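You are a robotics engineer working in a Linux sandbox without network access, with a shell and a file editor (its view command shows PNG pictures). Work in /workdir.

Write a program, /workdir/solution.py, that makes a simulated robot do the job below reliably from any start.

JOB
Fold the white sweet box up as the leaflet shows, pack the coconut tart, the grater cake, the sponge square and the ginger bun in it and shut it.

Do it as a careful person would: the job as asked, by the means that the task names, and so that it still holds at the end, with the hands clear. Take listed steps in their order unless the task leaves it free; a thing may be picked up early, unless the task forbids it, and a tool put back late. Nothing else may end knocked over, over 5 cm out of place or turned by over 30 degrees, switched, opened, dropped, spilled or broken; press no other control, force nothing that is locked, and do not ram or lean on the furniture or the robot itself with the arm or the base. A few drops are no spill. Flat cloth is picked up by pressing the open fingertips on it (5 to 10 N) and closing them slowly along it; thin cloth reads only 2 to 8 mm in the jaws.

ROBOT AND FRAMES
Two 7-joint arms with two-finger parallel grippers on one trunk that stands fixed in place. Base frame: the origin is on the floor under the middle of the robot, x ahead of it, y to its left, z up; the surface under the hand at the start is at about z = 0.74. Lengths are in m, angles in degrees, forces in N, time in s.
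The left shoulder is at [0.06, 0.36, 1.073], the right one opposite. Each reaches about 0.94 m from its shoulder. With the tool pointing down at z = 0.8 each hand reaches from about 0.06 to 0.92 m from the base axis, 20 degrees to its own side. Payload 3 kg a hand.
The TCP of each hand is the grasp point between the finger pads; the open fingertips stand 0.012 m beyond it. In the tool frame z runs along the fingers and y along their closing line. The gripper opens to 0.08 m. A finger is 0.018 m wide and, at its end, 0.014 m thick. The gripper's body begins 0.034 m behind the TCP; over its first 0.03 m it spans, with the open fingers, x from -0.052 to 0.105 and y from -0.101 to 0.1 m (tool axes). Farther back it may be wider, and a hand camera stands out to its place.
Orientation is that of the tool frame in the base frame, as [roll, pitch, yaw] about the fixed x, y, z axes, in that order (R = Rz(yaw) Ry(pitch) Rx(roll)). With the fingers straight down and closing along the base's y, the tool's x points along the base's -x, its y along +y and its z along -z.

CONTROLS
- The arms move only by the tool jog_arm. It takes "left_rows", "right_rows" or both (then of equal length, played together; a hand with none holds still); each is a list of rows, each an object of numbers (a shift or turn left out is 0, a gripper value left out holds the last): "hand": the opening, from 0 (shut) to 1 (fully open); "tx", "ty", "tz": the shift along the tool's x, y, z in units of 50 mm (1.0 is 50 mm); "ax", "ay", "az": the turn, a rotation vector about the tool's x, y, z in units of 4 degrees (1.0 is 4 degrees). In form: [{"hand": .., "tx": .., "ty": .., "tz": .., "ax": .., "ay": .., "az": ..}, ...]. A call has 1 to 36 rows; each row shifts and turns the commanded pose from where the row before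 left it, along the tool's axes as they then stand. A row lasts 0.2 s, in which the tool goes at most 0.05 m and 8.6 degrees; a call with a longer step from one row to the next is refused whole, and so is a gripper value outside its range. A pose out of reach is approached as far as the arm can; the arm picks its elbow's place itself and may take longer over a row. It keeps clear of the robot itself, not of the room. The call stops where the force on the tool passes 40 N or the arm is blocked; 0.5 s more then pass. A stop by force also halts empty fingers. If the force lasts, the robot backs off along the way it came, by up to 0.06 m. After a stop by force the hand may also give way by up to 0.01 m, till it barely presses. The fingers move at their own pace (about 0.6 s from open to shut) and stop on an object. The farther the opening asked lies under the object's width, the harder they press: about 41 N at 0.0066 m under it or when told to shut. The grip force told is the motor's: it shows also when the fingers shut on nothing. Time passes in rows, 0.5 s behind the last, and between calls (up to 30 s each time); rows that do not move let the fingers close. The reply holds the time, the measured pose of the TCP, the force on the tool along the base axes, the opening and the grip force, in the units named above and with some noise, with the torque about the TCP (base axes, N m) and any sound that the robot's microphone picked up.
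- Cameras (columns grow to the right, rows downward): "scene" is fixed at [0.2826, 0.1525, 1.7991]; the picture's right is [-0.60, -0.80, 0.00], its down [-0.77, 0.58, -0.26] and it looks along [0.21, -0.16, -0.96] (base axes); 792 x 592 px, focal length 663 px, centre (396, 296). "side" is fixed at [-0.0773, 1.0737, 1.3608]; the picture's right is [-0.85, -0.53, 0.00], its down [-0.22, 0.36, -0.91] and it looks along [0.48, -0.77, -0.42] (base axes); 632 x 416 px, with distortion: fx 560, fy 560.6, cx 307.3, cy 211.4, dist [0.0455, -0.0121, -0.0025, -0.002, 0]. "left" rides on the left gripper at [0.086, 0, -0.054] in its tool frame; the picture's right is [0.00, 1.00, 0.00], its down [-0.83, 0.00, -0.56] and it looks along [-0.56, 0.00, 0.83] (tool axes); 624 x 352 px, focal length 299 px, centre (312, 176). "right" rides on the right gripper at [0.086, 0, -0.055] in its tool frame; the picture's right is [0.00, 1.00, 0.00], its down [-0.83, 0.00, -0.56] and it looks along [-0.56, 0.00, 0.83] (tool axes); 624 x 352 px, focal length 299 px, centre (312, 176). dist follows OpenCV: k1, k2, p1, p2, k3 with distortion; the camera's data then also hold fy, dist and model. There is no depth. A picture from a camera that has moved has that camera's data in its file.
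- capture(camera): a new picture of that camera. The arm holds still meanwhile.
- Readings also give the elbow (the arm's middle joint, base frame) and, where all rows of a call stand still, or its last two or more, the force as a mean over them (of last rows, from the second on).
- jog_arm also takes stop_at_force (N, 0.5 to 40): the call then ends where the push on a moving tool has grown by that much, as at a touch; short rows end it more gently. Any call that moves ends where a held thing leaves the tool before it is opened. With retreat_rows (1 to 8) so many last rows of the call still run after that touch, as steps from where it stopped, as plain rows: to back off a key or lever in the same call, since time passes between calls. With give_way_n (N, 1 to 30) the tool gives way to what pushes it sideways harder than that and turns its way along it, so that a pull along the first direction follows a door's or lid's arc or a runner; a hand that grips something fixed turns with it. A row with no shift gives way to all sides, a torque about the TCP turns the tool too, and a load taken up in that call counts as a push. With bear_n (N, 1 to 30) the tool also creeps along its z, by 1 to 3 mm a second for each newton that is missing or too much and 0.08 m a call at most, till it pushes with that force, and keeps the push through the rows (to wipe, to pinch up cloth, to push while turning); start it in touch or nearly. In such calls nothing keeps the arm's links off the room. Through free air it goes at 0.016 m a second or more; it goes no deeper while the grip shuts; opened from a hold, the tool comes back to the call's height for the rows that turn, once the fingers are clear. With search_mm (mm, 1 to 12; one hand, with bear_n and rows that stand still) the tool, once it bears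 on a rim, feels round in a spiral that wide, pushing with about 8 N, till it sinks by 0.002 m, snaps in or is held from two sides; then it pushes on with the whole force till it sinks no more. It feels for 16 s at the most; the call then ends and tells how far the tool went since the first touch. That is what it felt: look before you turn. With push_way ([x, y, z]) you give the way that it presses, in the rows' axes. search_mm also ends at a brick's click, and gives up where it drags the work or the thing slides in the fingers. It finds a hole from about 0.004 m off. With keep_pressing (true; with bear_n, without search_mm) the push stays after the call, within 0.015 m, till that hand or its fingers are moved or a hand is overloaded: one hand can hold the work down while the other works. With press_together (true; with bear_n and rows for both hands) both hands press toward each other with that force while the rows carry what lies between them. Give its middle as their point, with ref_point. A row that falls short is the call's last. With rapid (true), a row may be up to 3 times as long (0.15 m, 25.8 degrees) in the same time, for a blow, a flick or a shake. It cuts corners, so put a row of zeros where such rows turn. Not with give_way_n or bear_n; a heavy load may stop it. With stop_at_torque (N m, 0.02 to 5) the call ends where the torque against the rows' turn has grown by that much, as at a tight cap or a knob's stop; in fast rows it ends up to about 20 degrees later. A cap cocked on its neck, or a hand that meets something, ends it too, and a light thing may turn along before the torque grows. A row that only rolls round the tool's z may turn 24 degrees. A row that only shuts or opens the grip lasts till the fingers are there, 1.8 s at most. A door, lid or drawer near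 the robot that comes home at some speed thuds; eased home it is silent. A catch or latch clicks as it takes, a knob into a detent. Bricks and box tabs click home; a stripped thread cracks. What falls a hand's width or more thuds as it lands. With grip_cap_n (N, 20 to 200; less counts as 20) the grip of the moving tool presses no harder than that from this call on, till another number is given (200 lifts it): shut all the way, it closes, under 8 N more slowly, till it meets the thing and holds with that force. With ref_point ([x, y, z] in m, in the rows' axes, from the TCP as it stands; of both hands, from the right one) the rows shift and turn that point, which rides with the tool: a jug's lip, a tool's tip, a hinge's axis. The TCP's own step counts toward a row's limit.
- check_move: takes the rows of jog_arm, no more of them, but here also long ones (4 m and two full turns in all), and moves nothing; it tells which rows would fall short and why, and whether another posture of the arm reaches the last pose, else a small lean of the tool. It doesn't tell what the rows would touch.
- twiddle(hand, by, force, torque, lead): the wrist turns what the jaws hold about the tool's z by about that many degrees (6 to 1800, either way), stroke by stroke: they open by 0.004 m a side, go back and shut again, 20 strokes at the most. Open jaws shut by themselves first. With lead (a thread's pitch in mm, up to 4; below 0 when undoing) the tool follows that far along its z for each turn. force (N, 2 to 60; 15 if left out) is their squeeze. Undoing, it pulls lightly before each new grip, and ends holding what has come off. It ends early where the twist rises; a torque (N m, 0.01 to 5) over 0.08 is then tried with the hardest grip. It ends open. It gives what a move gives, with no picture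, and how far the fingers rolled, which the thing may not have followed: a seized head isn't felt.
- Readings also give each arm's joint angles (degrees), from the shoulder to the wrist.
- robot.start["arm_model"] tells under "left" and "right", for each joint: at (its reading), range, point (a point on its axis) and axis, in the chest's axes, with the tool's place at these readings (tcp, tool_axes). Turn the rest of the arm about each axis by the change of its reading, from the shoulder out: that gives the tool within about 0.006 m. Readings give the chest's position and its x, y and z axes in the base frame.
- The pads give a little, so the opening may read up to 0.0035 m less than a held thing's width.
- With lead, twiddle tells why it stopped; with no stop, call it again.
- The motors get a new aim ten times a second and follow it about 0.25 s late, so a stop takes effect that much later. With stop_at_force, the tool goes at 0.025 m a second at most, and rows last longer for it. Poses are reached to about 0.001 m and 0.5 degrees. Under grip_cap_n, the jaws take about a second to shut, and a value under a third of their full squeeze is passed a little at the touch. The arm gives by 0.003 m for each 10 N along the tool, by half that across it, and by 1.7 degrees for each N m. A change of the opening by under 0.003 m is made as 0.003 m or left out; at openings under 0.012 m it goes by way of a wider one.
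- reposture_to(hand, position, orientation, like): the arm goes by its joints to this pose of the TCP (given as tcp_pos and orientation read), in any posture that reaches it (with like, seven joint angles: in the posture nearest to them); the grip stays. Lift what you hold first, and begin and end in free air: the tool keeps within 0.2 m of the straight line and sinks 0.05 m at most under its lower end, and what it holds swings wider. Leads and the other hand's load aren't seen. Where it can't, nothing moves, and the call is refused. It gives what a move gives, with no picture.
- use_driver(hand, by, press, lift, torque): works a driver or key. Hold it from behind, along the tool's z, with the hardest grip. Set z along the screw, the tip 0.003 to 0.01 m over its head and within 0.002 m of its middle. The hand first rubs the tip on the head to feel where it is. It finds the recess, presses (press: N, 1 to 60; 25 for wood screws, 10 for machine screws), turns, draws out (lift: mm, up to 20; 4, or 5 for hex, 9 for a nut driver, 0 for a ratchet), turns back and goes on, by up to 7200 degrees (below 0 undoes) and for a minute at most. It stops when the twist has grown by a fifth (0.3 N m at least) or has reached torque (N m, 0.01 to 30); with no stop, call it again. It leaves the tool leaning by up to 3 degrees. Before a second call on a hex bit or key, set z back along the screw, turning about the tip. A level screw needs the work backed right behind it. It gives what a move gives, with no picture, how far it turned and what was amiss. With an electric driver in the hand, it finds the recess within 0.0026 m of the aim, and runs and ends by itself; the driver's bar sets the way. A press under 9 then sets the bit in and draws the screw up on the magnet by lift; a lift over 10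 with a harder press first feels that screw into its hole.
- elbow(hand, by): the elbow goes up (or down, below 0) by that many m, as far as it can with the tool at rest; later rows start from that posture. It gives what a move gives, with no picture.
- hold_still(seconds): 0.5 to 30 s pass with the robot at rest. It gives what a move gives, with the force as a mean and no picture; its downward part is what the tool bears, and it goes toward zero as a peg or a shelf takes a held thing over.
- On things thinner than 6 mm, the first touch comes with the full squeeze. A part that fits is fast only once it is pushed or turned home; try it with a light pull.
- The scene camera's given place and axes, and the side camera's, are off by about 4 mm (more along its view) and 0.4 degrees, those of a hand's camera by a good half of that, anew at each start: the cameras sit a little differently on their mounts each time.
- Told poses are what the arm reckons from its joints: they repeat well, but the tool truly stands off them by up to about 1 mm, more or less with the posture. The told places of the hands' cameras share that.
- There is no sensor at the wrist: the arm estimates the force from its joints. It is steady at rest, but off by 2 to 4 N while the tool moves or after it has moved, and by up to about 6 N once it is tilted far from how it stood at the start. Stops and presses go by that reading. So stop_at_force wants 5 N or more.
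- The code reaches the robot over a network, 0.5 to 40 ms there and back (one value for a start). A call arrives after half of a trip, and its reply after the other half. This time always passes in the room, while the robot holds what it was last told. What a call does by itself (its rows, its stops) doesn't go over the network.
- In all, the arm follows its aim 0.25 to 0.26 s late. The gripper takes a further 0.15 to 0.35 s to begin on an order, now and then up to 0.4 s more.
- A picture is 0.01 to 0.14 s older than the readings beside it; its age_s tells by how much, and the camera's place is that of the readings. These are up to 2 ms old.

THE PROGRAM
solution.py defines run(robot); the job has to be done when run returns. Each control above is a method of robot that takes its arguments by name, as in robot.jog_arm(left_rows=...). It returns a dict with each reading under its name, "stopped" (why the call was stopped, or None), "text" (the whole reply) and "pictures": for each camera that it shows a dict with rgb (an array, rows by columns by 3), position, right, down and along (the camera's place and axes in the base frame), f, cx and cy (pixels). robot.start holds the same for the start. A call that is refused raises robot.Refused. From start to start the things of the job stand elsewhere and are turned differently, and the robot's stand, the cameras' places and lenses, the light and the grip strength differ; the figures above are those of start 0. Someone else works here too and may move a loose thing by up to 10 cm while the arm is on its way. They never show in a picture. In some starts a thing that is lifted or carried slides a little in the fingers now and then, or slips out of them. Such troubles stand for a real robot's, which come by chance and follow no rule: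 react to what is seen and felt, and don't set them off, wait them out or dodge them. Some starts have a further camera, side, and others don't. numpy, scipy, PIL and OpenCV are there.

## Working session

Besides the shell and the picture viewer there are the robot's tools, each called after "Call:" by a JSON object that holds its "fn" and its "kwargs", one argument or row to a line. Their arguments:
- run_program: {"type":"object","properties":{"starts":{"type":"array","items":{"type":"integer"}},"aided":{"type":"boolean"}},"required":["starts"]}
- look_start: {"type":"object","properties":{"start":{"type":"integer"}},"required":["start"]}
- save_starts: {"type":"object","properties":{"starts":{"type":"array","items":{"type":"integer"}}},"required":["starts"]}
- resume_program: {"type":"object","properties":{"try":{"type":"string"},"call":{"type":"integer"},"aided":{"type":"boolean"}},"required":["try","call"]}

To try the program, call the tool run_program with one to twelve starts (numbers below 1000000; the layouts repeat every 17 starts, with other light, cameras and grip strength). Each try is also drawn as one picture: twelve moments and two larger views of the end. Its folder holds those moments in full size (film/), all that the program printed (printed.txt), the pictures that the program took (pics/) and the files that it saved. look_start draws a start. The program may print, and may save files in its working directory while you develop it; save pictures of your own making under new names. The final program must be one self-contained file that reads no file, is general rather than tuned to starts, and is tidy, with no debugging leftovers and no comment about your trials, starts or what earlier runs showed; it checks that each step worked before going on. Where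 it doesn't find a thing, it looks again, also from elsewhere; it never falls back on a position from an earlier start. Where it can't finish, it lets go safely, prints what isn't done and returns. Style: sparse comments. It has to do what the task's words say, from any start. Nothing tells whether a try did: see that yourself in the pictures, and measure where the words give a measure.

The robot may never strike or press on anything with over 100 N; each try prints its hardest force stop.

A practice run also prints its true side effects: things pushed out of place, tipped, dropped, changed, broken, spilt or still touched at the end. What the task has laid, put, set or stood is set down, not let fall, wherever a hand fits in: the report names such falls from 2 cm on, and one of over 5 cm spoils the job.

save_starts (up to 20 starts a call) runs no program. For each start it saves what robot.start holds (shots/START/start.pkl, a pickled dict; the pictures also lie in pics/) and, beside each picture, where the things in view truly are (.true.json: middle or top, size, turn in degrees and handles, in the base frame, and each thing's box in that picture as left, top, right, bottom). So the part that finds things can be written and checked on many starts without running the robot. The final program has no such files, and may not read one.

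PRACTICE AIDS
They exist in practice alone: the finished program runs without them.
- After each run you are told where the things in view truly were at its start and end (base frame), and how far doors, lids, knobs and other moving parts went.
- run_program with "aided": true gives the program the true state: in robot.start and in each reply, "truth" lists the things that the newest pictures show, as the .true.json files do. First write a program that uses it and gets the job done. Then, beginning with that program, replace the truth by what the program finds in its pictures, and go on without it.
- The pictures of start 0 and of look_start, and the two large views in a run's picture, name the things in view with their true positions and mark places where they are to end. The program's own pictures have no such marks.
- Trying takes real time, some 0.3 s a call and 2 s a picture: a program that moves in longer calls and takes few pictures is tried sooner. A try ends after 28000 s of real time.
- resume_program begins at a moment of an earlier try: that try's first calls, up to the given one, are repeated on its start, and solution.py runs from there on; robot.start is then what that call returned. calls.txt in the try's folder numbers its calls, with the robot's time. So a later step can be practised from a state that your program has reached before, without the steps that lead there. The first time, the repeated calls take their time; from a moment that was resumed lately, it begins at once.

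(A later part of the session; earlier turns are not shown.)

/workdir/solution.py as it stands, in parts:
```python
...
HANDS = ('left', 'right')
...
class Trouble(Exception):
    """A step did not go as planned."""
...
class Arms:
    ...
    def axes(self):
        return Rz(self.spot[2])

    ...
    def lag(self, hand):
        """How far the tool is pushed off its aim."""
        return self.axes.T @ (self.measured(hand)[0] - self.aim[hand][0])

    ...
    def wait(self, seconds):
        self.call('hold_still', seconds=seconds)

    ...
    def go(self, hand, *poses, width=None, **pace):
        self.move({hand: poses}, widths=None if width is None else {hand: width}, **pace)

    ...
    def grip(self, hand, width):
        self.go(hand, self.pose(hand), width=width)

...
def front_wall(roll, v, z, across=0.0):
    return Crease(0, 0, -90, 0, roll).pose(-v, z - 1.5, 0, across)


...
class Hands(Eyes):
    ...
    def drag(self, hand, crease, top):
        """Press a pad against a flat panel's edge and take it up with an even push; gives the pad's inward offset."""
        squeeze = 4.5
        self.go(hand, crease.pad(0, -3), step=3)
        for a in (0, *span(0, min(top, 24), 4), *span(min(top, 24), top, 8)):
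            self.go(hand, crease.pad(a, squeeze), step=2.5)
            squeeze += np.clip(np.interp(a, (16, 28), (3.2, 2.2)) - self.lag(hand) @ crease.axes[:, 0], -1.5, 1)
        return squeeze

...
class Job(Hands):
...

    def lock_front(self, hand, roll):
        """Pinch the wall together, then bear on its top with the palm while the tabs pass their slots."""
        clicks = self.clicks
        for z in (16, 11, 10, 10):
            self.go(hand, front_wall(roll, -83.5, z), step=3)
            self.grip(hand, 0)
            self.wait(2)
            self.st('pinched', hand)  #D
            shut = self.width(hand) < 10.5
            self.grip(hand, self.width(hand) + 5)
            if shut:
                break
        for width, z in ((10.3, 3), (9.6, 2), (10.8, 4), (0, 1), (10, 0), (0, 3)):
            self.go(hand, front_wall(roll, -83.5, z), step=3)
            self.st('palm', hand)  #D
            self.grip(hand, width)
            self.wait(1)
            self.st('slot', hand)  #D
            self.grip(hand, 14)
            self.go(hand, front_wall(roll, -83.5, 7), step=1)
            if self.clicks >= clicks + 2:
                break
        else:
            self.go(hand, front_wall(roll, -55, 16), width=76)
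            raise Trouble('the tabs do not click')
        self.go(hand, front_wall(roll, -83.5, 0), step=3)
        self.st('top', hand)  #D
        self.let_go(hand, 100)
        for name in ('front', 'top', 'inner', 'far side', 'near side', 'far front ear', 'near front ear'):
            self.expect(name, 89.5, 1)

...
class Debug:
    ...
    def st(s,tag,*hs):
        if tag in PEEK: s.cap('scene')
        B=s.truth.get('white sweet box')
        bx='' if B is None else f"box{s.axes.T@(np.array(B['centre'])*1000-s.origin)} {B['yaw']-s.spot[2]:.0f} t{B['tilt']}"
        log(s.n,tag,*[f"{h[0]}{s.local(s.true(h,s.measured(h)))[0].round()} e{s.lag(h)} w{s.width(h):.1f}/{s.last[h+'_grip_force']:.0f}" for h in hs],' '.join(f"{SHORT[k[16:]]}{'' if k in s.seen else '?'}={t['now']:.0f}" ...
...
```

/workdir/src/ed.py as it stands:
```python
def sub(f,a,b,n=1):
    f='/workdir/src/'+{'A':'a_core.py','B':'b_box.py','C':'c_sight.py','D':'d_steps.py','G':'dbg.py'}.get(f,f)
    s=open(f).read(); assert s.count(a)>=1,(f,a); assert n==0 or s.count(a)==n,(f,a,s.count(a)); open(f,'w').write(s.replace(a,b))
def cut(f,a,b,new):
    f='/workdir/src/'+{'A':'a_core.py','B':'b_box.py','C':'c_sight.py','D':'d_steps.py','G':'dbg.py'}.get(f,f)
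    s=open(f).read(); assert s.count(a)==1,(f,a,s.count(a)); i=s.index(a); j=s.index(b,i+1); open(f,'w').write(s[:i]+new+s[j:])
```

```bash
cd /workdir && cat src/dbg.py src/t_all.py src/t_x.py src/e_run.py res.sh x.sh lg.sh sum.sh src/ed.py
```

```text
import pickle,time,copy
np.set_printoptions(suppress=True, precision=1, linewidth=200)
LOG=open('log.txt','w')
def log(*a): print(*a,file=LOG,flush=True)
SHORT={'right side':'RS','left side':'LS','right back ear':'RB','left back ear':'LB','right front ear':'RF','left front ear':'LF','front wall':'FW','wall top':'WT','inner wall':'IW','back wall':'BW','lid':'LID','lid flap':'FL','right lid wing':'RW','left lid wing':'LW'}
MINE={'far side':'RS','near side':'LS','far back ear':'RB','near back ear':'LB','far front ear':'RF','near front ear':'LF','front':'FW','top':'WT','inner':'IW','back':'BW','lid':'LID','flap':'FL','far wing':'RW','near wing':'LW'}
KEEP=('casts','spot','angles','doubt','fix','trust','things','top','sweets','table','done','packed','holder','clicks','grasp','worked')
CHEAT=False; PEEK=()
class Debug:
    truth={}; seen=set(); n=0; pics=0
    def note(s,rep):
        if rep.get('truth'):
            s.seen=set()
            for t in rep['truth']: s.truth[t['name']]=t; s.seen.add(t['name'])
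    def call(s,name,**kw):
        try: rep=super().call(name,**kw)
        except Trouble as t: s.n+=1; log(s.n,'REFUSED',t); raise
        s.n+=1; s.note(rep)
        extra=[l for l in rep['text'].split('\n') if l.strip() and not l.startswith(('t:','left_','right_','chest','stopped','left joints','right joints','picture','stops so far'))]
        if name=='capture': extra=[]; s.rep=rep; s.pics+=1
        if extra or rep['stopped']: log(s.n,name,'TEXT',extra,'STOP',rep['stopped'])
        if name=='reposture_to':
            d=np.abs(s.joints(kw['hand'])-kw['like']).max()
            if d>8: log(s.n,'repost',kw['hand'],s.joints(kw['hand']),V(*kw['like']))
        return rep
    def state(s): return copy.deepcopy({k:getattr(s,k) for k in KEEP if hasattr(s,k)})
    def view(s,camera):
        v=super().view(camera); v.n=s.n
        pic=dict(s.rep['pictures'][camera]); pic['rgb']=cv2.imencode('.png',pic['rgb'])[1]
        pickle.dump(({k:x for k,x in s.last.items() if k not in ('pictures','text','truth')},camera,pic),open(f'v{s.n}.pkl','wb'))
        return v
    def true_angles(s): return {m:s.truth[k]['now'] for m,c in MINE.items() for k in ['white sweet box '+{v:k for k,v in SHORT.items()}[c]] if k in s.seen}
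    def true_frame(s):
        B=s.truth['white sweet box']; x,y=np.array(B['centre'][:2])*1000; yaw=B['yaw']; ys=[]
        for a,b_,off in (('left side','right side',0),('front wall','back wall',-90)):
            a,b_='white sweet box '+a,'white sweet box '+b_
            if a in s.seen and b_ in s.seen:
                d=np.array(s.truth[b_]['pivot'])-s.truth[a]['pivot']; ys.append(np.degrees(np.arctan2(d[1],d[0]))+off)
        return V(x,y,np.mean([yaw]+[q for q in ys if abs(q-yaw)<1]))
    def fit(s,views,*a,**k):
        s.used=views; s.share=super().fit(views,*a,**k); return s.share
    def errs(s,loose=()):
        T=s.true_angles()
        e='' if 'white sweet box' not in s.seen else s.spot-s.true_frame()
        return f"sh{s.share:.2f} {s.spot.round()} err{e} "+' '.join(f"{MINE[c]}={a:.0f}"+(f"({T[c]:.0f})" if c in T else '')+(f"~{s.spread[c]:.1f}" if c in loose else '') for c,a in s.angles.items() if c in loose or abs(a-T.get(c,a))>4)
    def look(s,*hands,loose=(),views=None):
        st=s.state(); t=time.process_time(); views=views or s.views(*hands)
        pickle.dump((st,[v.n for v in views],loose,s.true_angles(),s.true_frame() if 'white sweet box' in s.seen else None),open(f'look{s.n}.pkl','wb'))
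        try: d=super().look(*hands,loose=loose,views=views)
        except Trouble:
            log(s.n,'LOOK FAILED',s.errs(loose)); d=0
            if not CHEAT: raise
        log(s.n,'look',''.join(v.camera[0] for v in views),'d%.0f'%d,s.errs(loose),'%.1fs'%(time.process_time()-t))
        if CHEAT:
            for k,a in s.true_angles().items():
                if abs(a-s.angles[k])>9: log('  CHEAT',k); s.angles[k]=a
            if 'white sweet box' in s.seen and np.abs((s.spot-s.true_frame())*(1,1,2)).max()>4: log('  CHEAT spot'); s.spot=s.true_frame(); d=0
        return d
    def st(s,tag,*hs):
        if tag in PEEK: s.cap('scene')
        B=s.truth.get('white sweet box')
        bx='' if B is None else f"box{s.axes.T@(np.array(B['centre'])*1000-s.origin)} {B['yaw']-s.spot[2]:.0f} t{B['tilt']}"
        log(s.n,tag,*[f"{h[0]}{s.local(s.true(h,s.measured(h)))[0].round()} e{s.lag(h)} w{s.width(h):.1f}/{s.last[h+'_grip_force']:.0f}" for h in hs],' '.join(f"{SHORT[k[16:]]}{'' if k in s.seen else '?'}={t['now']:.0f}" for k,t in s.truth.items() if 'now' in t and abs(t['now'])>.7),bx)
    def hold_down(s,*a,**k):
        if not s.holder: super().hold_down(*a,**k)
    def cap(s,c): return s.call('capture',camera=c)['pictures'][c]
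    def start(s,plan,busy=False):
        log(s.n,'plan',plan.hand[0],plan.key,'room %.0f'%plan.room)
        return super().start(plan,busy)
    def sweet_error(s,name):
        p,y=s.sweets[name]; T=s.truth.get(name)
        return (name,s.local((p,np.eye(3)))[0])+((p[:2]-1000*V(*T['centre'][:2]),round((y-T['yaw']+45)%90-45),T['centre'][2],T.get('tilt')) if name in s.seen else ())
    def once(s,step,*args):
        pickle.dump((s.state(),s.aim,{k:x for k,x in s.last.items() if k not in ('pictures','text','truth')}),open(f'state{s.n}.pkl','wb')); super().once(step,*args)
    def make_room(s,*a):
        if s.holder: return
        t=time.process_time(); super().make_room(*a); log(s.n,'make_room',a[1],'%.1fs'%(time.process_time()-t))
class Bot(Debug,Job): pass
TRIES=1
RESUME=None
def run(robot):
    b=Bot(robot); b.note(robot.start)
    if RESUME:
        import base64
        n,blob=RESUME; st,aim,*_=pickle.loads(base64.b64decode(blob)); b.n=n
        for k,v in st.items(): setattr(b,k,v)
        if b.holder:
            h=b.holder; p,R=b.aim[h]; b.aim[h]=aim[h]
        prep(b)
    if TRIES==1: b.withdraw=lambda: None
    b.work()
    log('END t=%.0f pics %d'%(b.last['t'],b.pics))
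def prep(b): pass
import base64
def run(robot):
    b=Bot(robot); b.note(robot.start)
    n,blob=RESUME; st,aim,*_=pickle.loads(base64.b64decode(blob)); b.n=n
    for k,v in st.items(): setattr(b,k,v)
    hand='right'; p,R=b.pose(hand)
    roll=min(ROLLS,key=lambda r:np.abs(front_wall(r,0,0)[1]-R).sum())
    v=p[1]
    def s(tag):
        T=b.truth; a,c=T['white sweet box wall top']['now'],T['white sweet box inner wall']['now']; f=T['white sweet box front wall']['now']
        log(tag,f"e{b.lag(hand)} w{b.width(hand):.1f}/{b.last[hand+'_grip_force']:.0f} FW{f:.1f} WT{a:.1f} IW{c:.1f} off{6*sind(a)+49*sind(180-a-c)+49*cosd(f)*0:.1f}")
    s('start')
    for goal in (9,8.3,7.5,6.5,5):
        b.grip(hand,14); s('open')
        b.go(hand,front_wall(roll,v,12),step=3); s('z12')
        b.grip(hand,goal); b.wait(1); s(goal)
        for z in (8,5,3,1):
            b.go(hand,front_wall(roll,v,z),step=3); s(f'  z{z}')
        if b.clicks>st['clicks']: break


def run(robot):
    Job(robot).work()
#!/bin/sh
# res.sh rundir n [tries]: build a test program that goes on from state<n>.pkl
cd /workdir; ./mk.sh t_all
python - "$@" <<'PY'
import sys,base64
d,n=sys.argv[1:3]; t=sys.argv[3] if len(sys.argv)>3 else 1
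open('/workdir/solution.py','a').write(f"\nTRIES={t}\nRESUME=({n},{base64.b64encode(open(f'{d}/state{n}.pkl','rb').read())!r})\n")
PY
#!/bin/sh
# x.sh pkl n: build the experiment t_x on a saved state
cd /workdir/src; cat a_core.py b_box.py c_sight.py d_steps.py dbg.py t_x.py > ../solution.py; cd ..
python - "$@" <<'PY'
import sys,base64
d,n=sys.argv[1:3]
open('/workdir/solution.py','a').write(f"\nRESUME=({n},{base64.b64encode(open(d,'rb').read())!r})\n")
PY
#!/bin/sh
cd /workdir; d=$(ls -d runs/* | tail -1); echo $d; sed -E "${2:+s/($2)\??=[0-9-]+ //g}" $d/log.txt | cut -c1-${1:-220}; grep -A12 Traceback $d/printed.txt | tail -12; date +%T
#!/bin/sh
# sum.sh NNN: short account of a run's starts
cd /workdir; for d in runs/$1_*; do echo "## $d: $(grep -c . $d/log.txt) lines; $(tail -1 $d/log.txt | cut -c1-60)"; grep -E "TROUBLE|FAILED|REFUSED|CHEAT|nudge |carry |STOP [^N]" $d/log.txt | grep -v "left the tool" | cut -c1-${2:-170}; grep -A30 Traceback $d/printed.txt | tail -4; done; date +%T
def sub(f,a,b,n=1):
    f='/workdir/src/'+{'A':'a_core.py','B':'b_box.py','C':'c_sight.py','D':'d_steps.py','G':'dbg.py'}.get(f,f)
    s=open(f).read(); assert s.count(a)>=1,(f,a); assert n==0 or s.count(a)==n,(f,a,s.count(a)); open(f,'w').write(s.replace(a,b))
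def cut(f,a,b,new):
    f='/workdir/src/'+{'A':'a_core.py','B':'b_box.py','C':'c_sight.py','D':'d_steps.py','G':'dbg.py'}.get(f,f)
    s=open(f).read(); assert s.count(a)==1,(f,a,s.count(a)); i=s.index(a); j=s.index(b,i+1); open(f,'w').write(s[:i]+new+s[j:])
```

```bash
cd /workdir && ls runs | tail -15; for d in runs/125* runs/126* runs/127*; do echo "## $d"; cut -c1-120 $d/log.txt | head -70; done
```

```text
123_start0
123_start14
123_start4
124_start17
124_start18
124_start19
124_start20
124_start22
124_start25
124_start26
124_start27
124_start28
125_start25
126_start28
127_start27
## runs/125_start25
start e[0. 0. 0.] w8.9/42 FW90.1 WT68.4 IW111.7 off5.5
open e[1.6 0.1 7.5] w14.4/2 FW89.2 WT72.5 IW99.7 off12.4
9 e[1.6 0.1 7.4] w9.4/10 FW90.0 WT70.7 IW109.4 off5.6
368 jog_arm TEXT ['heard: click, click'] STOP stopped in row 2 (right hand): the held thing left the tool; the commanded
  z5 e[-0.6  0.4  1.4] w9.6/4 FW89.5 WT85.2 IW95.3 off5.6
  z3 e[0.5 0.9 3.4] w9.6/4 FW89.5 WT85.2 IW95.3 off5.6
  z1 e[0.5 0.9 5.4] w9.6/4 FW89.5 WT85.2 IW95.3 off5.6
## runs/126_start28
start e[0. 0. 0.] w8.9/43 FW90.0 WT71.0 IW109.2 off5.5
open e[-0.3 -0.2 -0.1] w13.9/0 FW89.8 WT69.8 IW108.6 off7.0
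z12 e[ 0.7 -0.5 -1.8] w13.9/0 FW89.8 WT69.8 IW108.6 off7.0
357 jog_arm TEXT [] STOP stopped in row 1 (right hand): the held thing left the tool; the commanded pose is now the meas
9 e[-0.2 -0.3 -0.2] w10.1/6 FW89.9 WT69.4 IW109.1 off6.9
  z8 e[0.2 0.  3.2] w10.1/6 FW89.9 WT69.4 IW109.2 off6.8
  z5 e[1.  0.2 4.5] w10.3/6 FW89.9 WT69.4 IW109.2 off6.8
  z3 e[1.1 0.4 5.6] w10.3/6 FW89.9 WT69.4 IW109.2 off6.8
  z1 e[1.3 0.5 7.6] w10.3/5 FW89.9 WT69.4 IW109.2 off6.8
open e[1.4 0.7 7.6] w14.3/0 FW89.8 WT69.5 IW109.1 off6.8
z12 e[-0.4 -0.4 -0.7] w14.3/0 FW89.8 WT69.7 IW108.9 off6.8
8.3 e[-0.2  0.2  0.2] w9.3/4 FW89.9 WT71.8 IW108.3 off5.6
  z8 e[-0.2  0.6  3. ] w9.5/5 FW89.6 WT80.2 IW100.2 off5.6
369 jog_arm TEXT ['heard: click, click'] STOP None
  z5 e[0.2 0.9 3.6] w9.5/5 FW89.6 WT80.7 IW99.7 off5.6
  z3 e[0.3 0.9 4.3] w9.3/5 FW89.6 WT80.9 IW99.5 off5.6
  z1 e[0.4 1.  6.3] w9.3/5 FW89.6 WT80.9 IW99.5 off5.6
## runs/127_start27
start e[0. 0. 0.] w9.1/28 FW90.0 WT70.6 IW109.5 off5.6
open e[-0.4  0.2 -1.1] w14.1/0 FW89.8 WT69.8 IW108.7 off6.9
z12 e[ 0.1  0.2 -0.6] w14.1/0 FW89.8 WT69.8 IW108.7 off6.9
9 e[ 0.1  0.2 -0.6] w10.2/6 FW89.9 WT69.5 IW109.0 off6.9
  z8 e[0.5 0.6 3. ] w10.2/6 FW89.9 WT69.5 IW109.1 off6.8
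  z5 e[0.9 0.3 3.3] w10.2/6 FW89.9 WT69.4 IW109.1 off6.9
  z3 e[1.  0.4 4.7] w10.2/6 FW89.9 WT69.4 IW109.1 off6.9
  z1 e[1.1 0.5 6.7] w10.2/6 FW90.0 WT69.4 IW109.2 off6.8
open e[1.1 0.4 6.8] w14.2/0 FW89.8 WT69.5 IW109.0 off6.9
z12 e[-0.6  0.5 -0.9] w14.2/0 FW89.8 WT69.7 IW108.8 off6.9
8.3 e[-0.6  0.4 -0.9] w10.2/5 FW89.9 WT69.4 IW109.2 off6.8
  z8 e[0.6 0.3 0.4] w9.4/3 FW89.7 WT76.9 IW103.4 off5.6
341 jog_arm TEXT ['heard: click, click'] STOP None
  z5 e[0.2 0.6 1.6] w9.6/3 FW89.6 WT80.5 IW99.8 off5.7
  z3 e[0.3 0.7 3.5] w9.6/3 FW89.6 WT80.5 IW99.8 off5.7
  z1 e[0.5 0.9 5.5] w9.6/4 FW89.6 WT80.5 IW99.7 off5.7
```

```bash
cd /workdir && for k in 17 19 25 28; do echo "## $k"; grep -E " (hooked|pinched|palm|slot|top) |click|TROUBLE" runs/124_start$k/log.txt | sed -E 's/(RS|LS|RB|LB|RF|LF|BW|LID|FL|RW|LW)\??=[0-9-]+ //g' | cut -c1-150 | head -40; done
```

```text
## 17
347 hooked r[ -1. -73.  32.] e[-1.1  0.9  2.8] w36.2/0 FW=88 WT=97 IW=47 box[ 0.6 -0.5  1. ] -0 t0
352 pinched r[ -1. -84.  31.] e[-0.5 -0.5  2.8] w9.2/32 FW=90 WT=72 IW=108 box[ 0.5 -2.5  2. ] -0 t0
354 jog_arm TEXT ['heard: click, click'] STOP None
354 palm r[  0. -83.  20.] e[0.3 0.7 4.8] w14.0/0 FW=90 WT=81 IW=98 box[ 0.5 -2.5  1. ] -0 t0
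356 slot r[  0. -83.  20.] e[0.3 0.3 4.7] w10.8/2 FW=90 WT=81 IW=98 box[ 0.5 -1.5  2. ] -0 t0
359 top r[ -0. -82.  19.] e[-0.1  1.4  7.5] w13.5/0 FW=90 WT=81 IW=98 box[ 0.5 -1.5  1. ] -0 t0
## 19
321 hooked r[ -0. -74.  30.] e[-0.4  0.5  1. ] w35.8/1 FW=88 WT=97 IW=50 box[ 0.8 -1.   1. ] 0 t0
326 pinched r[ -0. -83.  30.] e[-0.   0.5  1.5] w9.0/35 FW=90 WT=72 IW=108 box[ 0.8 -1.   2. ] 0 t0
328 jog_arm TEXT ['heard: click, click'] STOP None
328 palm r[  0. -82.  20.] e[0.  1.  5.1] w14.1/0 FW=90 WT=81 IW=98 box[-0.2 -2.   1. ] 0 t0
330 slot r[  0. -82.  20.] e[0. 1. 5.] w10.6/2 FW=90 WT=81 IW=98 box[ 0.8 -1.   1. ] 0 t0
333 top r[  0. -82.  19.] e[0.1 1.7 7.1] w14.4/0 FW=90 WT=86 IW=93 box[ 0.8 -1.   2. ] 0 t0
## 25
358 hooked r[ -0. -73.  30.] e[-0.1  0.9  1.4] w35.8/1 FW=88 WT=97 IW=48 box[-0.4  0.7  1. ] 0 t0
363 pinched r[  1. -83.  29.] e[0.9 0.2 1.4] w8.9/42 FW=90 WT=68 IW=112 box[ 0.5 -0.4  2. ] 0 t0
365 palm r[  1. -83.  20.] e[0.9 0.6 4.7] w13.9/0 FW=90 WT=70 IW=106 box[ 0.5 -0.4  1. ] 0 t0
367 slot r[  1. -83.  20.] e[1.  0.8 4.8] w11.5/6 FW=90 WT=70 IW=107 box[ 0.5 -0.4  1. ] 0 t0
370 palm r[  0. -83.  20.] e[0.4 0.6 5.7] w14.4/0 FW=90 WT=70 IW=106 box[-0.5 -0.3  1. ] 0 t0
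372 slot r[  0. -83.  20.] e[0.4 0.5 5.8] w11.3/11 FW=90 WT=70 IW=107 box[-0.5 -0.3  2. ] 0 t0
375 palm r[  1. -83.  20.] e[0.7 0.6 3.9] w14.2/0 FW=90 WT=70 IW=107 box[-0.5 -0.3  1. ] 0 t0
377 slot r[  1. -83.  20.] e[0.8 0.3 4. ] w9.1/29 FW=90 WT=71 IW=110 box[-0.4  0.7  2. ] 0 t0
380 palm r[  0. -83.  20.] e[0.3 0.5 6.7] w13.9/0 FW=90 WT=70 IW=106 box[-0.5 -0.3  1. ] 0 t0
382 slot r[  1. -83.  20.] e[0.7 1.  7.1] w8.9/42 FW=90 WT=71 IW=109 box[-0.4  0.7  2. ] 0 t0
385 palm r[  0. -83.  20.] e[0.2 0.5 7.7] w12.7/5 FW=90 WT=70 IW=105 box[-0.5 -1.3  1. ] 0 t0
387 slot r[  0. -83.  20.] e[0.4 0.2 7.9] w11.8/12 FW=90 WT=70 IW=106 box[-0.5 -1.3  2. ] 0 t0
390 palm r[  0. -83.  20.] e[0.3 0.2 5. ] w13.7/0 FW=90 WT=70 IW=106 box[-0.5 -1.3  1. ] 0 t0
392 slot r[  0. -83.  20.] e[0.4 0.5 5.1] w8.9/42 FW=90 WT=69 IW=111 box[-0.4  0.7  2. ] 0 t0
395 TROUBLE the tabs do not click
426 hooked r[ -0. -74.  29.] e[-0.  -0.2  0.1] w35.8/2 FW=82 WT=48 IW=56 box[0.5 0.6 1. ] -0 t0
431 pinched r[  0. -84.  28.] e[ 0.1 -0.1 -0.3] w21.6/42 FW=77 WT=-9 IW=129 box[ 0.7  5.6 19. ] -0 t11
435 pinched r[  1. -82.  28.] e[0.9 1.1 4.6] w22.3/42 FW=69 WT=-14 IW=131 box[0.7 7.6 3. ] -0 t1
439 pinched r[  0. -83.  22.] e[0.2 0.3 0. ] w24.2/42 FW=52 WT=16 IW=102 box[-1.1 12.6  2. ] 1 t0
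443 pinched r[  0. -83.  22.] e[0.2 0.4 0.1] w24.2/42 FW=53 WT=15 IW=103 box[-1.1 12.6  2. ] 1 t0
445 palm r[  0. -81.  20.] e[0.2 2.4 4.7] w29.3/0 FW=54 WT=20 IW=100 box[-1.1 12.6  2. ] 1 t0
447 slot r[  1. -82.  19.] e[0.8 2.  4.2] w24.7/42 FW=55 WT=21 IW=100 box[-0.1 12.6  2. ] -0 t0
450 palm r[  1. -82.  19.] e[1.1 1.1 5. ] w24.7/42 FW=54 WT=20 IW=100 box[-0.1 11.6  2. ] -0 t0
452 slot r[  1. -82.  19.] e[1.4 1.1 5. ] w24.7/42 FW=54 WT=21 IW=100 box[-0.1 11.6  2. ] -0 t0
455 palm r[  1. -83.  19.] e[1.4 1.  2.8] w24.7/42 FW=54 WT=20 IW=101 box[ 0.9 11.6  2. ] -0 t0
457 slot r[  1. -82.  19.] e[1.2 1.3 2.7] w24.7/42 FW=54 WT=20 IW=101 box[-0.1 11.6  2. ] -0 t0
460 palm r[  1. -83.  19.] e[1.  1.  5.7] w24.7/43 FW=54 WT=20 IW=101 box[-0.1 11.6  2. ] 1 t0
462 slot r[  2. -83.  19.] e[1.7 0.9 5.7] w24.7/42 FW=54 WT=20 IW=101 box[ 0.9 11.6  2. ] 1 t1
465 palm r[  1. -82.  19.] e[1.4 1.1 6.8] w24.7/42 FW=54 WT=20 IW=101 box[-0.1 11.6  2. ] 1 t0
467 slot r[  2. -82.  19.] e[1.7 1.1 6.6] w24.7/42 FW=54 WT=20 IW=101 box[-0.1 12.6  2. ] 1 t0
470 palm r[  1. -83.  19.] e[0.8 1.  3.6] w24.7/42 FW=54 WT=20 IW=101 box[-0.1 11.6  2. ] 1 t0
472 slot r[  1. -83.  19.] e[1.2 1.  3.7] w24.7/42 FW=54 WT=20 IW=101 box[-0.1 12.6  2. ] 1 t0
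475 TROUBLE the tabs do not click
511 TROUBLE the strip catches on the ears
547 TROUBLE the strip catches on the ears
## 28
349 hooked r[ -0. -73.  31.] e[-0.2  1.3  1.9] w35.7/0 FW=88 WT=97 IW=48 box[-0.2  0.6  1. ] -0 t0
354 pinched r[  0. -83.  30.] e[0.1 0.3 2.1] w8.9/43 FW=90 WT=71 IW=109 box[-0.2 -0.4  2. ] -0 t0
356 palm r[  1. -82.  20.] e[0.7 1.4 5.4] w13.9/0 FW=90 WT=70 IW=108 box[-0.2 -0.4  1. ] -0 t0
358 slot r[  1. -82.  21.] e[0.8 1.2 5.5] w10.6/4 FW=90 WT=70 IW=109 box[-0.2 -0.4  2. ] -0 t0
361 palm r[  0. -83.  21.] e[0.2 0.8 6.5] w13.7/0 FW=90 WT=70 IW=108 box[-0.2 -0.4  1. ] -0 t0
363 slot r[  1. -83.  21.] e[0.5 0.9 6.5] w10.6/6 FW=90 WT=70 IW=108 box[-0.2 -0.4  2. ] -0 t0
366 palm r[  0. -83.  21.] e[0.4 0.9 4.6] w13.5/0 FW=90 WT=70 IW=108 box[-1.2 -0.3  2. ] -0 t0
368 slot r[  0. -83.  21.] e[0.2 0.8 4.5] w10.8/2 FW=90 WT=70 IW=108 box[-0.2 -0.4  1. ] -0 t0
371 palm r[  0. -83.  20.] e[0.4 0.9 7.4] w13.9/0 FW=90 WT=70 IW=108 box[-0.2 -0.4  1. ] -0 t0
373 slot r[  1. -83.  20.] e[0.6 0.8 7.4] w8.9/43 FW=90 WT=71 IW=109 box[-0.2 -0.4  2. ] -0 t0
376 palm r[  1. -82.  20.] e[0.5 1.1 8.3] w13.9/0 FW=90 WT=70 IW=108 box[-0.2 -0.4  1. ] -0 t0
378 slot r[  1. -82.  21.] e[1.  1.3 8.6] w10.6/4 FW=90 WT=69 IW=109 box[-0.2 -0.4  1. ] -0 t0
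381 palm r[  0. -83.  21.] e[0.4 0.4 5.5] w13.7/0 FW=90 WT=70 IW=108 box[-1.2 -0.3  1. ] -0 t0
383 slot r[  1. -82.  21.] e[0.7 1.2 5.6] w8.9/43 FW=90 WT=70 IW=110 box[-0.2  0.6  2. ] -0 t0
386 TROUBLE the tabs do not click
416 hooked r[  0. -74.  29.] e[ 0.3 -0.4  0.2] w36.5/0 FW=90 WT=70 IW=106 box[-0.4 -0.6  1. ] 0 t0
421 pinched r[  1. -83.  28.] e[0.9 0.1 0.3] w8.9/43 FW=90 WT=69 IW=111 box[-0.4 -0.6  2. ] 0 t0
423 palm r[  1. -83.  20.] e[0.8 0.5 5.4] w15.0/5 FW=89 WT=72 IW=101 box[-0.5 -2.6  1. ] 0 t0
425 slot r[  1. -84.  20.] e[ 1.1 -0.2  5.2] w12.2/12 FW=90 WT=70 IW=106 box[-0.5 -2.6  1. ] 0 t0
428 palm r[  1. -83.  20.] e[0.9 0.6 6.4] w14.1/0 FW=90 WT=70 IW=106 box[-0.5 -1.6  1. ] 0 t0
430 slot r[  1. -84.  20.] e[ 1.2 -0.2  6.3] w11.4/13 FW=90 WT=70 IW=107 box[-0.5 -1.6  2. ] 0 t0
433 palm r[  1. -84.  20.] e[ 1.1 -0.   4.4] w14.3/0 FW=90 WT=70 IW=107 box[-1.4 -1.6  1. ] 0 t0
435 slot r[  1. -84.  20.] e[ 1.2 -0.2  4.4] w11.0/0 FW=90 WT=70 IW=109 box[-1.4 -1.6  1. ] 0 t0
438 palm r[  1. -83.  20.] e[1.4 0.3 7.4] w14.1/0 FW=90 WT=70 IW=108 box[-0.5 -1.6  1. ] 0 t0
439 TROUBLE stopped in row 1 (right hand): the force on the tool passed its limit at 40 N (the readings are from after the stop); the commanded pose i
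470 hooked r[  0. -73.  29.] e[0.  0.7 0.1] w35.9/0 FW=90 WT=77 IW=102 box[ 1.2 -0.3  2. ] 0 t0
475 pinched r[  0. -83.  28.] e[0.5 0.4 0.5] w9.1/44 FW=90 WT=78 IW=103 box[ 1.2 -0.3  2. ] 0 t0
477 jog_arm TEXT ['heard: click, click'] STOP None
477 palm r[  1. -83.  19.] e[0.6 0.9 4.4] w14.1/0 FW=90 WT=81 IW=98 box[ 1.2 -0.3  1. ] 0 t0
479 slot r[  1. -83.  19.] e[0.7 0.6 4.4] w10.3/1 FW=90 WT=81 IW=98 box[ 1.2 -0.3  1. ] 0 t0
482 top r[  0. -82.  19.] e[0.3 1.7 7.1] w14.3/0 FW=90 WT=81 IW=98 box[ 1.2 -0.3  1. ] 0 t0
```

```bash
cd /workdir && awk '$1>=335 && $1<=426' runs/124_start25/log.txt | sed -E 's/(RS|LS|RB|LB|BW|LID|FL|RW|LW)\??=[0-9-]+ //g' | grep -vE " (palm|slot) " | cut -c1-190; echo; awk '$1>=386 && $1<=416' runs/124_start28/log.txt | sed -E 's/(RS|LS|RB|LB|BW|LID|FL|RW|LW)\??=[0-9-]+ //g' | cut -c1-190
```

```text
336 flip r[  -0. -158.   54.] e[-0.1 -2.   1.5] w1.9/42 FW=3 LF=60 RF=60 WT=51 IW=14 box[-0.1  0.8  1. ] 0 t0
338 front up r[  0. -81. 102.] e[ 0.2 -2.5  1.4] w1.9/42 FW=72 LF=83 RF=82 WT=36 IW=2 box[0.9 0.7 3. ] 0 t1
344 look rl d0 sh0.87 [561. 203.   3.] err[ 0.3 -0.7 -0.2] FW=38(37)~2.0 WT=23(28)~4.8 IW=6(1) 0.7s
344 plan r 0 room 53
347 look rl d0 sh0.94 [561. 203.   3.] err[ 0.4 -0.6 -0.2] WT=24(28) LF=60(64) 0.3s
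350 roll r[   0. -184.   85.] e[ 0.5 -0.3  0.5] w51.8/0 FW=37 LF=64 RF=63 WT=33 IW=2 box[-0.4  0.7  1. ] 0 t0
351 roll r[   0. -145.   94.] e[-0.   0.1  0. ] w51.8/0 FW=57 LF=76 RF=76 WT=42 IW=5 box[-0.4  0.7  1. ] 0 t0
352 roll r[   0. -116.   88.] e[0.  0.1 0.8] w51.8/0 FW=69 LF=82 RF=82 WT=59 IW=10 box[-0.4  0.7  1. ] 0 t0
353 roll r[  0. -96.  75.] e[0.2 2.  3.1] w52.1/0 FW=82 LF=100 RF=100 WT=69 IW=13 box[-0.4  0.7  1. ] 0 t0
354 roll r[  0. -88.  62.] e[0.1 1.4 1.7] w52.1/0 FW=88 LF=92 RF=92 WT=87 IW=11 box[-0.4  0.7  1. ] 0 t0
355 roll r[  0. -88.  53.] e[0.1 1.8 3.4] w52.1/0 FW=89 LF=90 RF=90 WT=98 IW=21 box[-0.4  0.7  1. ] 0 t0
356 roll r[  0. -93.  46.] e[0.2 3.6 3.5] w52.6/2 FW=89 LF=90 RF=90 WT=98 IW=44 box[-0.4  0.7  1. ] 0 t0
358 hooked r[ -0. -73.  30.] e[-0.1  0.9  1.4] w35.8/1 FW=88 LF=90 RF=90 WT=97 IW=48 box[-0.4  0.7  1. ] 0 t0
363 pinched r[  1. -83.  29.] e[0.9 0.2 1.4] w8.9/42 FW=90 LF=90 RF=90 WT=68 IW=112 box[ 0.5 -0.4  2. ] 0 t0
395 TROUBLE the tabs do not click
395 halt l[ -1. 135.  81.] e[-0.1 -0.2 -0.1] w69.6/0 r[ -0. -56.  28.] e[-0.5 -0.5  0.2] w75.6/0 FW=52 LF=85 RF=85 WT=54 IW=63 box[-1.5 20.7  2. ] -1 t0
403 plan l (-40, 0) room 89
405 plan r (50, 0) room 221
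409 look slr d24 sh0.99 [560. 227.   2.] err[ 0.6 -0.8  0.3] FW=52(50)~0.7 WT=65(54)~4.4 IW=48(62)~5.9 RF=58(84) LF=54(85) 0.9s
409 == fold_front t=541
409 make_room front 1.0s
409 plan l (0, 126, 90, 18, 180) room 43
412 look ls d0 sh0.97 [559. 227.   2.] err[ 0.4 -1.   0.2] IW=49(62) 0.4s
415 hold l[  0. 129.  17.] e[ 0.5 -0.3  7.1] w69.4/0 FW?=50 LF?=85 RF=84 WT?=54 IW?=62 box[-0.4  1.1  1. ] -0 t0
415 plan r 0 room 53
418 look rl d1 sh0.92 [560. 227.   2.] err[ 0.6 -0.6  0. ] WT=64(54) IW=49(62) RF=58(84) LF=55(84) 0.3s
421 roll r[ -0. -98.  71.] e[-0.4 -0.3 -0.6] w51.6/0 FW=50 LF=84 RF=84 WT=54 IW=62 box[-0.5  0.6  1. ] -0 t0
422 roll r[  0. -89.  64.] e[0.3 0.5 3.7] w51.4/0 FW=58 LF=88 RF=88 WT=52 IW=68 box[-0.5  0.6  1. ] -0 t0
423 roll r[  1. -90.  50.] e[ 0.8 -0.3  0.5] w51.6/0 FW=55 LF=85 RF=85 WT=50 IW=65 box[-0.5  0.6  1. ] -0 t0
424 roll r[  0. -97.  43.] e[ 0.1 -0.2 -0.1] w51.6/0 FW=50 LF=85 RF=84 WT=50 IW=65 box[-0.5  0.6  1. ] -0 t0
426 hooked r[ -0. -74.  29.] e[-0.  -0.2  0.1] w35.8/2 FW=82 LF=88 RF=88 WT=48 IW=56 box[0.5 0.6 1. ] -0 t0

386 TROUBLE the tabs do not click
386 halt l[ -1. 135.  80.] e[ 0.3 -0.  -0.9] w70.5/0 r[ -0. -55.  28.] e[-0.5  0.1  0.3] w76.4/0 LF=90 FW=90 WT=70 IW=107 RF=90 box[-1.3 11.7  1. ] -0 t0
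394 plan l (-40, 0) room 87
396 plan r (50, 0) room 221
400 look slr d12 sh0.93 [559. 213.   4.] err[-0.1  0.3  0. ] FW=89(90)~0.8 WT=74(70)~8.7 IW=13(107)~10.2 RF=72(90) LS=80(90) LF=66(90) 0.7s
400 == fold_front t=525
400 make_room front 0.7s
400 plan l (0, 126, 90, 18, 180) room 42
403 look ls d1 sh0.93 [559. 212.   4.] err[ 0.  -0.5  0.1] WT=78(70) 0.5s
406 hold l[  1. 129.  17.] e[ 0.6 -0.8  6.7] w70.5/0 LF?=90 FW?=90 WT?=70 IW=107 RF?=90 box[0.  0.5 1. ] -0 t0
406 plan r 0 room 53
409 look rl d1 sh0.72 [559. 214.   4.] err[0.3 0.7 0. ] WT=78(70) IW=13(106) RF=80(90) LF=66(90) 0.3s
412 roll r[ -0. -89.  61.] e[-0.   0.4  0.6] w52.4/0 LF=90 FW=90 WT=70 IW=106 RF=90 box[-0.4 -0.6  1. ] 0 t0
413 roll r[  0. -89.  51.] e[0.5 0.3 0.8] w52.4/0 LF=90 FW=90 WT=70 IW=106 RF=90 box[-0.4 -0.6  1. ] 0 t0
414 roll r[ -0. -96.  43.] e[-0.2  0.1  0.3] w52.4/0 LF=90 FW=90 WT=70 IW=106 RF=90 box[-0.4 -0.6  1. ] 0 t0
416 hooked r[  0. -74.  29.] e[ 0.3 -0.4  0.2] w36.5/0 LF=90 FW=90 WT=70 IW=106 RF=90 box[-0.4 -0.6  1. ] 0 t0
```

```bash
cd /workdir && awk '$1<=180' runs/124_start22/log.txt | sed -E 's/(RB|LB|BW|LID|FL|RW|LW)\??=[0-9-]+ //g' | cut -c1-190
```

```text
0 == survey t=0
3 plan l 0 room 221
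4 plan r 0 room 221
5 repost right [  6.5  -4.8  16.2 111.1   8.   90.   21.2] [ 15.3  -4.4   7.6 110.7   7.5  90.3  21.7]
7 plan l (-80, 0) room 106
12 plan l (0, 0) room 107
17 plan l (80, 0) room 107
22 plan r (-80, 20) room 50
28 plan r (0, 0) room 94
34 plan r (80, 0) room 107
39 == fold_side 1 t=68
39 plan r (-45, -45, 225, 35, 180) room 30
42 look rs d1 sh0.98 [615. 232. -31.] err[ 0.  -0.7  0. ]  0.5s
45 hold r[-50. -49.  18.] e[-0.2  0.6  7.9] w70.1/0  box[-0.9  1.4  1. ] -0 t0
45 plan l 0 room 37
48 look lr d0 sh0.92 [615. 232. -31.] err[-0.6 -1.6  0.1]  0.3s
56 prelude l[96. 25. 16.] e[-0.3  0.4  0.2] w73.6/0  box[-3.1  2.3  1. ] 1 t0
69 stroke l[61. 25. 50.] e[-0.1 -0.2 -0.3] w73.9/0  box[-5.3  2.2  1. ] 1 t0
73 look lr d4 sh0.92 [612. 234. -30.] err[ 0.2 -2.9  0.1] RS=0(0)~1.9 0.6s
81 prelude l[97. 25. 15.] e[0.2 0.3 0.1] w73.6/0  box[-2.1  3.2  1. ] 0 t0
94 stroke l[64. 25. 50.] e[ 0.8 -0.2 -0.9] w73.9/0  box[-3.5  3.6  1. ] 1 t0
98 look lr d3 sh0.93 [611. 235. -29.] err[-0.5 -3.7 -0.2] RS=0(0)~2.0 0.7s
106 prelude l[97. 25. 15.] e[-0.1  0.4 -0.1] w73.9/0  box[-2.8  3.9  1. ] 1 t0
119 stroke l[63. 25. 49.] e[ 0.1  0.  -1.4] w73.9/0  box[-4.1  4.2  1. ] 1 t0
123 look lr d4 sh0.92 [608. 237. -28.] err[-0.7 -4.4 -0. ] RS=0(0)~2.1 0.6s
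131 prelude l[96. 25. 15.] e[-0.4  0.2  0.2] w73.9/0  box[-1.4  4.3  1. ] 1 t0
144 stroke l[64. 25. 49.] e[ 0.1 -0.  -2. ] w73.9/0  box[-3.7  4.2  1. ] 2 t0
148 look lr d3 sh0.92 [607. 237. -26.] err[-1.1 -4.7 -0.3] RS=0(0)~2.2 0.6s
156 prelude l[96. 25. 15.] e[-0.7  0.1 -0.1] w73.3/0  box[-2.4  5.1  1. ] 0 t0
169 stroke l[65. 25. 49.] e[ 0.9 -0.  -1.8] w73.9/0  box[-3.8  5.6  1. ] 1 t0
173 look lr d3 sh0.93 [605. 239. -25.] err[-0.9 -5.5 -0.2] RS=0(0)~2.0 0.5s
173 TROUBLE the far side slips off the pad
173 halt l[101.  23.  78.] e[ 0.3  0.4 -1.5] w73.9/0 r[-46. -44.  18.] e[-3.6  2.6  8.1] w69.4/0  box[-1.5  5.4  1. ] 0 t0
```

```bash
cd /workdir && PYTHONPATH=src python - <<'E'
from ed import *
cut('D','    def lock_front(self, hand, roll):','        self.go(hand, front_wall(roll, -83.5, 0), step=3)','''    def lock_front(self, hand, roll):
        """Pinch the wall together; held lightly, its tabs stand over their slots, and the palm presses them home."""
        for z in (16, 11, 10, 10):
            self.go(hand, front_wall(roll, -83.5, z), step=3)
            self.grip(hand, 0)
            self.wait(2)
            self.st('pinched', hand)  #D
            shut = self.width(hand) < 10.5
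            self.grip(hand, self.width(hand) + 5)
            if shut:
                break
        for width in (8.3, 7.8, 7.2, 8.6, 6.5, 8, 5.5, 7.5, 9, 7):
            self.go(hand, front_wall(roll, -83.5, 12), step=3)
            self.grip(hand, width)
            self.wait(1)
            self.st('light', hand)  #D
            for z in (8, 5, 3, 1):
                if self.lag(hand)[2] < 7:
                    self.go(hand, front_wall(roll, -83.5, z), step=3)
            self.st('palm', hand)  #D
            self.grip(hand, 14)
            if self.clicks >= 2:
                break
        else:
            self.go(hand, front_wall(roll, -55, 16), width=76)
            raise Trouble('the tabs do not click')
''')
sub('D','''            squeeze += np.clip(np.interp(a, (16, 28), (3.2, 2.2)) - self.lag(hand) @ crease.axes[:, 0], -1.5, 1)
''','''            'drag' in PEEK and self.st('drag %d %.1f' % (a, squeeze), *HANDS)  #D
            squeeze += np.clip(np.interp(a, (16, 28), (3.2, 2.2)) - self.lag(hand) @ crease.axes[:, 0], -1.5, 1)
''')
E
ls runs/124_start22/state*.pkl | head -4; ./res.sh runs/124_start22 39 1; echo "PEEK=('drag',)
Bot.lift_near_side=lambda s: 1/0" >> solution.py
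```

```text
runs/124_start22/state0.pkl
runs/124_start22/state187.pkl
runs/124_start22/state269.pkl
runs/124_start22/state320.pkl
```

Call:
{"fn": "resume_program", "kwargs": {
  "try": "124_start22",
  "call": 39,
  "aided": true
}}

```text
start 22: the program ran to its end; ended at 219 s after 134 calls; force stops 0; side effects: sweet box is still touched; sweet box left front ear is still touched; picture: runs/128_start22/film.png
truly, at the start (base frame, m): white sweet box middle [0.615, 0.233, 0.741], turned -31.0 degrees; coconut tart middle [0.789, -0.263, 0.762], turned 23.0 degrees; white sweet box inside top [0.616, 0.235, 0.743], turned -31.0 degrees; grater cake middle [0.757, -0.187, 0.762], turned 27.0 degrees; sponge square middle [0.725, -0.112, 0.762], turned 18.0 degrees; ginger bun middle [0.693, -0.036, 0.762], turned 23.0 degrees; white sweet box left side middle [0.524, 0.288, 0.741], turned to 0.0 degrees (shut 90.0, open 0.0); white sweet box front wall middle [0.558, 0.138, 0.741], turned to -0.0 degrees (shut 90.0, open 0.0); white sweet box left front ear middle [0.466, 0.191, 0.741], turned to -0.0 degrees (shut 90.0, open 0.0); white sweet box wall top middle [0.544, 0.114, 0.741], turned to -0.0 degrees (shut 90.0, open 0.0); white sweet box inner wall middle [0.53, 0.09, 0.741], turned to 0.0 degrees (shut 90.0, open 0.0); white sweet box left back ear middle [0.581, 0.383, 0.741], turned to 0.0 degrees (shut 90.0, open 0.0); white sweet box back wall middle [0.672, 0.329, 0.741], turned to -0.0 degrees (shut 90.0, open 0.0); white sweet box right side middle [0.706, 0.179, 0.741], turned to 0.0 degrees (shut 90.0, open 0.0); white sweet box right front ear middle [0.648, 0.082, 0.741], turned to -0.0 degrees (shut 90.0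, open 0.0); cooling board middle [0.741, -0.149, 0.746], turned 23.0 degrees
truly, at the end (base frame, m): white sweet box middle [0.604, 0.245, 0.741], turned -24.0 degrees; coconut tart middle [0.789, -0.263, 0.762], turned 23.0 degrees; white sweet box inside top [0.605, 0.246, 0.743], turned -24.0 degrees; grater cake middle [0.757, -0.187, 0.762], turned 27.0 degrees; sponge square middle [0.725, -0.112, 0.762], turned 18.0 degrees; ginger bun middle [0.693, -0.036, 0.762], turned 23.0 degrees; white sweet box right side middle [0.701, 0.202, 0.742], turned to 0.1 degrees (shut 90.0, open 0.0); white sweet box left side middle [0.507, 0.288, 0.742], turned to 0.0 degrees (shut 90.0, open 0.0); white sweet box front wall middle [0.559, 0.143, 0.742], turned to 0.0 degrees (shut 90.0, open 0.0); white sweet box left front ear middle [0.462, 0.185, 0.742], turned to 0.0 degrees (shut 90.0, open 0.0); white sweet box wall top middle [0.548, 0.117, 0.742], turned to -0.0 degrees (shut 90.0, open 0.0); white sweet box right back ear middle [0.746, 0.303, 0.742], turned to 0.0 degrees (shut 90.0, open 0.0); white sweet box inner wall middle [0.537, 0.092, 0.742], turned to -0.0 degrees (shut 90.0, open 0.0); white sweet box right front ear middle [0.656, 0.099, 0.742], turned to 0.0 degrees (shut 90.0, open 0.0); white sweet box back wall middle [0.649, 0.346, 0.741], turned to 0.0 degrees (shut 90.0, open 0.0); white sweet box left back ear middle [0.552, 0.389, 0.742], turned to 0.0 degrees (shut 90.0, open 0.0)
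truly, parts that move: white sweet box left side turns from 90 (shut) to 0 (open) degrees: 0 at the start, 0 to 0.1 on the way, 0 at the end; white sweet box front wall turns from 90 (shut) to 0 (open) degrees: -0 at the start, -0 to -0 on the way, 0 at the end; white sweet box left front ear turns from 90 (shut) to 0 (open) degrees: -0 at the start, -0 to -0 on the way, 0 at the end; white sweet box wall top turns from 90 (shut) to 0 (open) degrees: -0 at the start, -0 to -0 on the way, -0 at the end; white sweet box inner wall turns from 90 (shut) to 0 (open) degrees: 0 at the start, 0 to 0 on the way, -0 at the end; white sweet box left back ear turns from 90 (shut) to 0 (open) degrees: 0 at the start, 0 to 0 on the way, 0 at the end; white sweet box back wall turns from 90 (shut) to 0 (open) degrees: -0 at the start, -0 to -0 on the way, 0 at the end; white sweet box right side turns from 90 (shut) to 0 (open) degrees: 0 at the start, 0 to 11.2 on the way, 0.1 at the end
fold_side: the far side slips off the pad
Not done: fold_side 1, fold_side -1, fold_back_corners, fold_front, fold_lid_parts, bend_lid, pack coconut tart, pack grater cake, pack sponge square, pack ginger bun, fold_lid_in, shut_lid
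```

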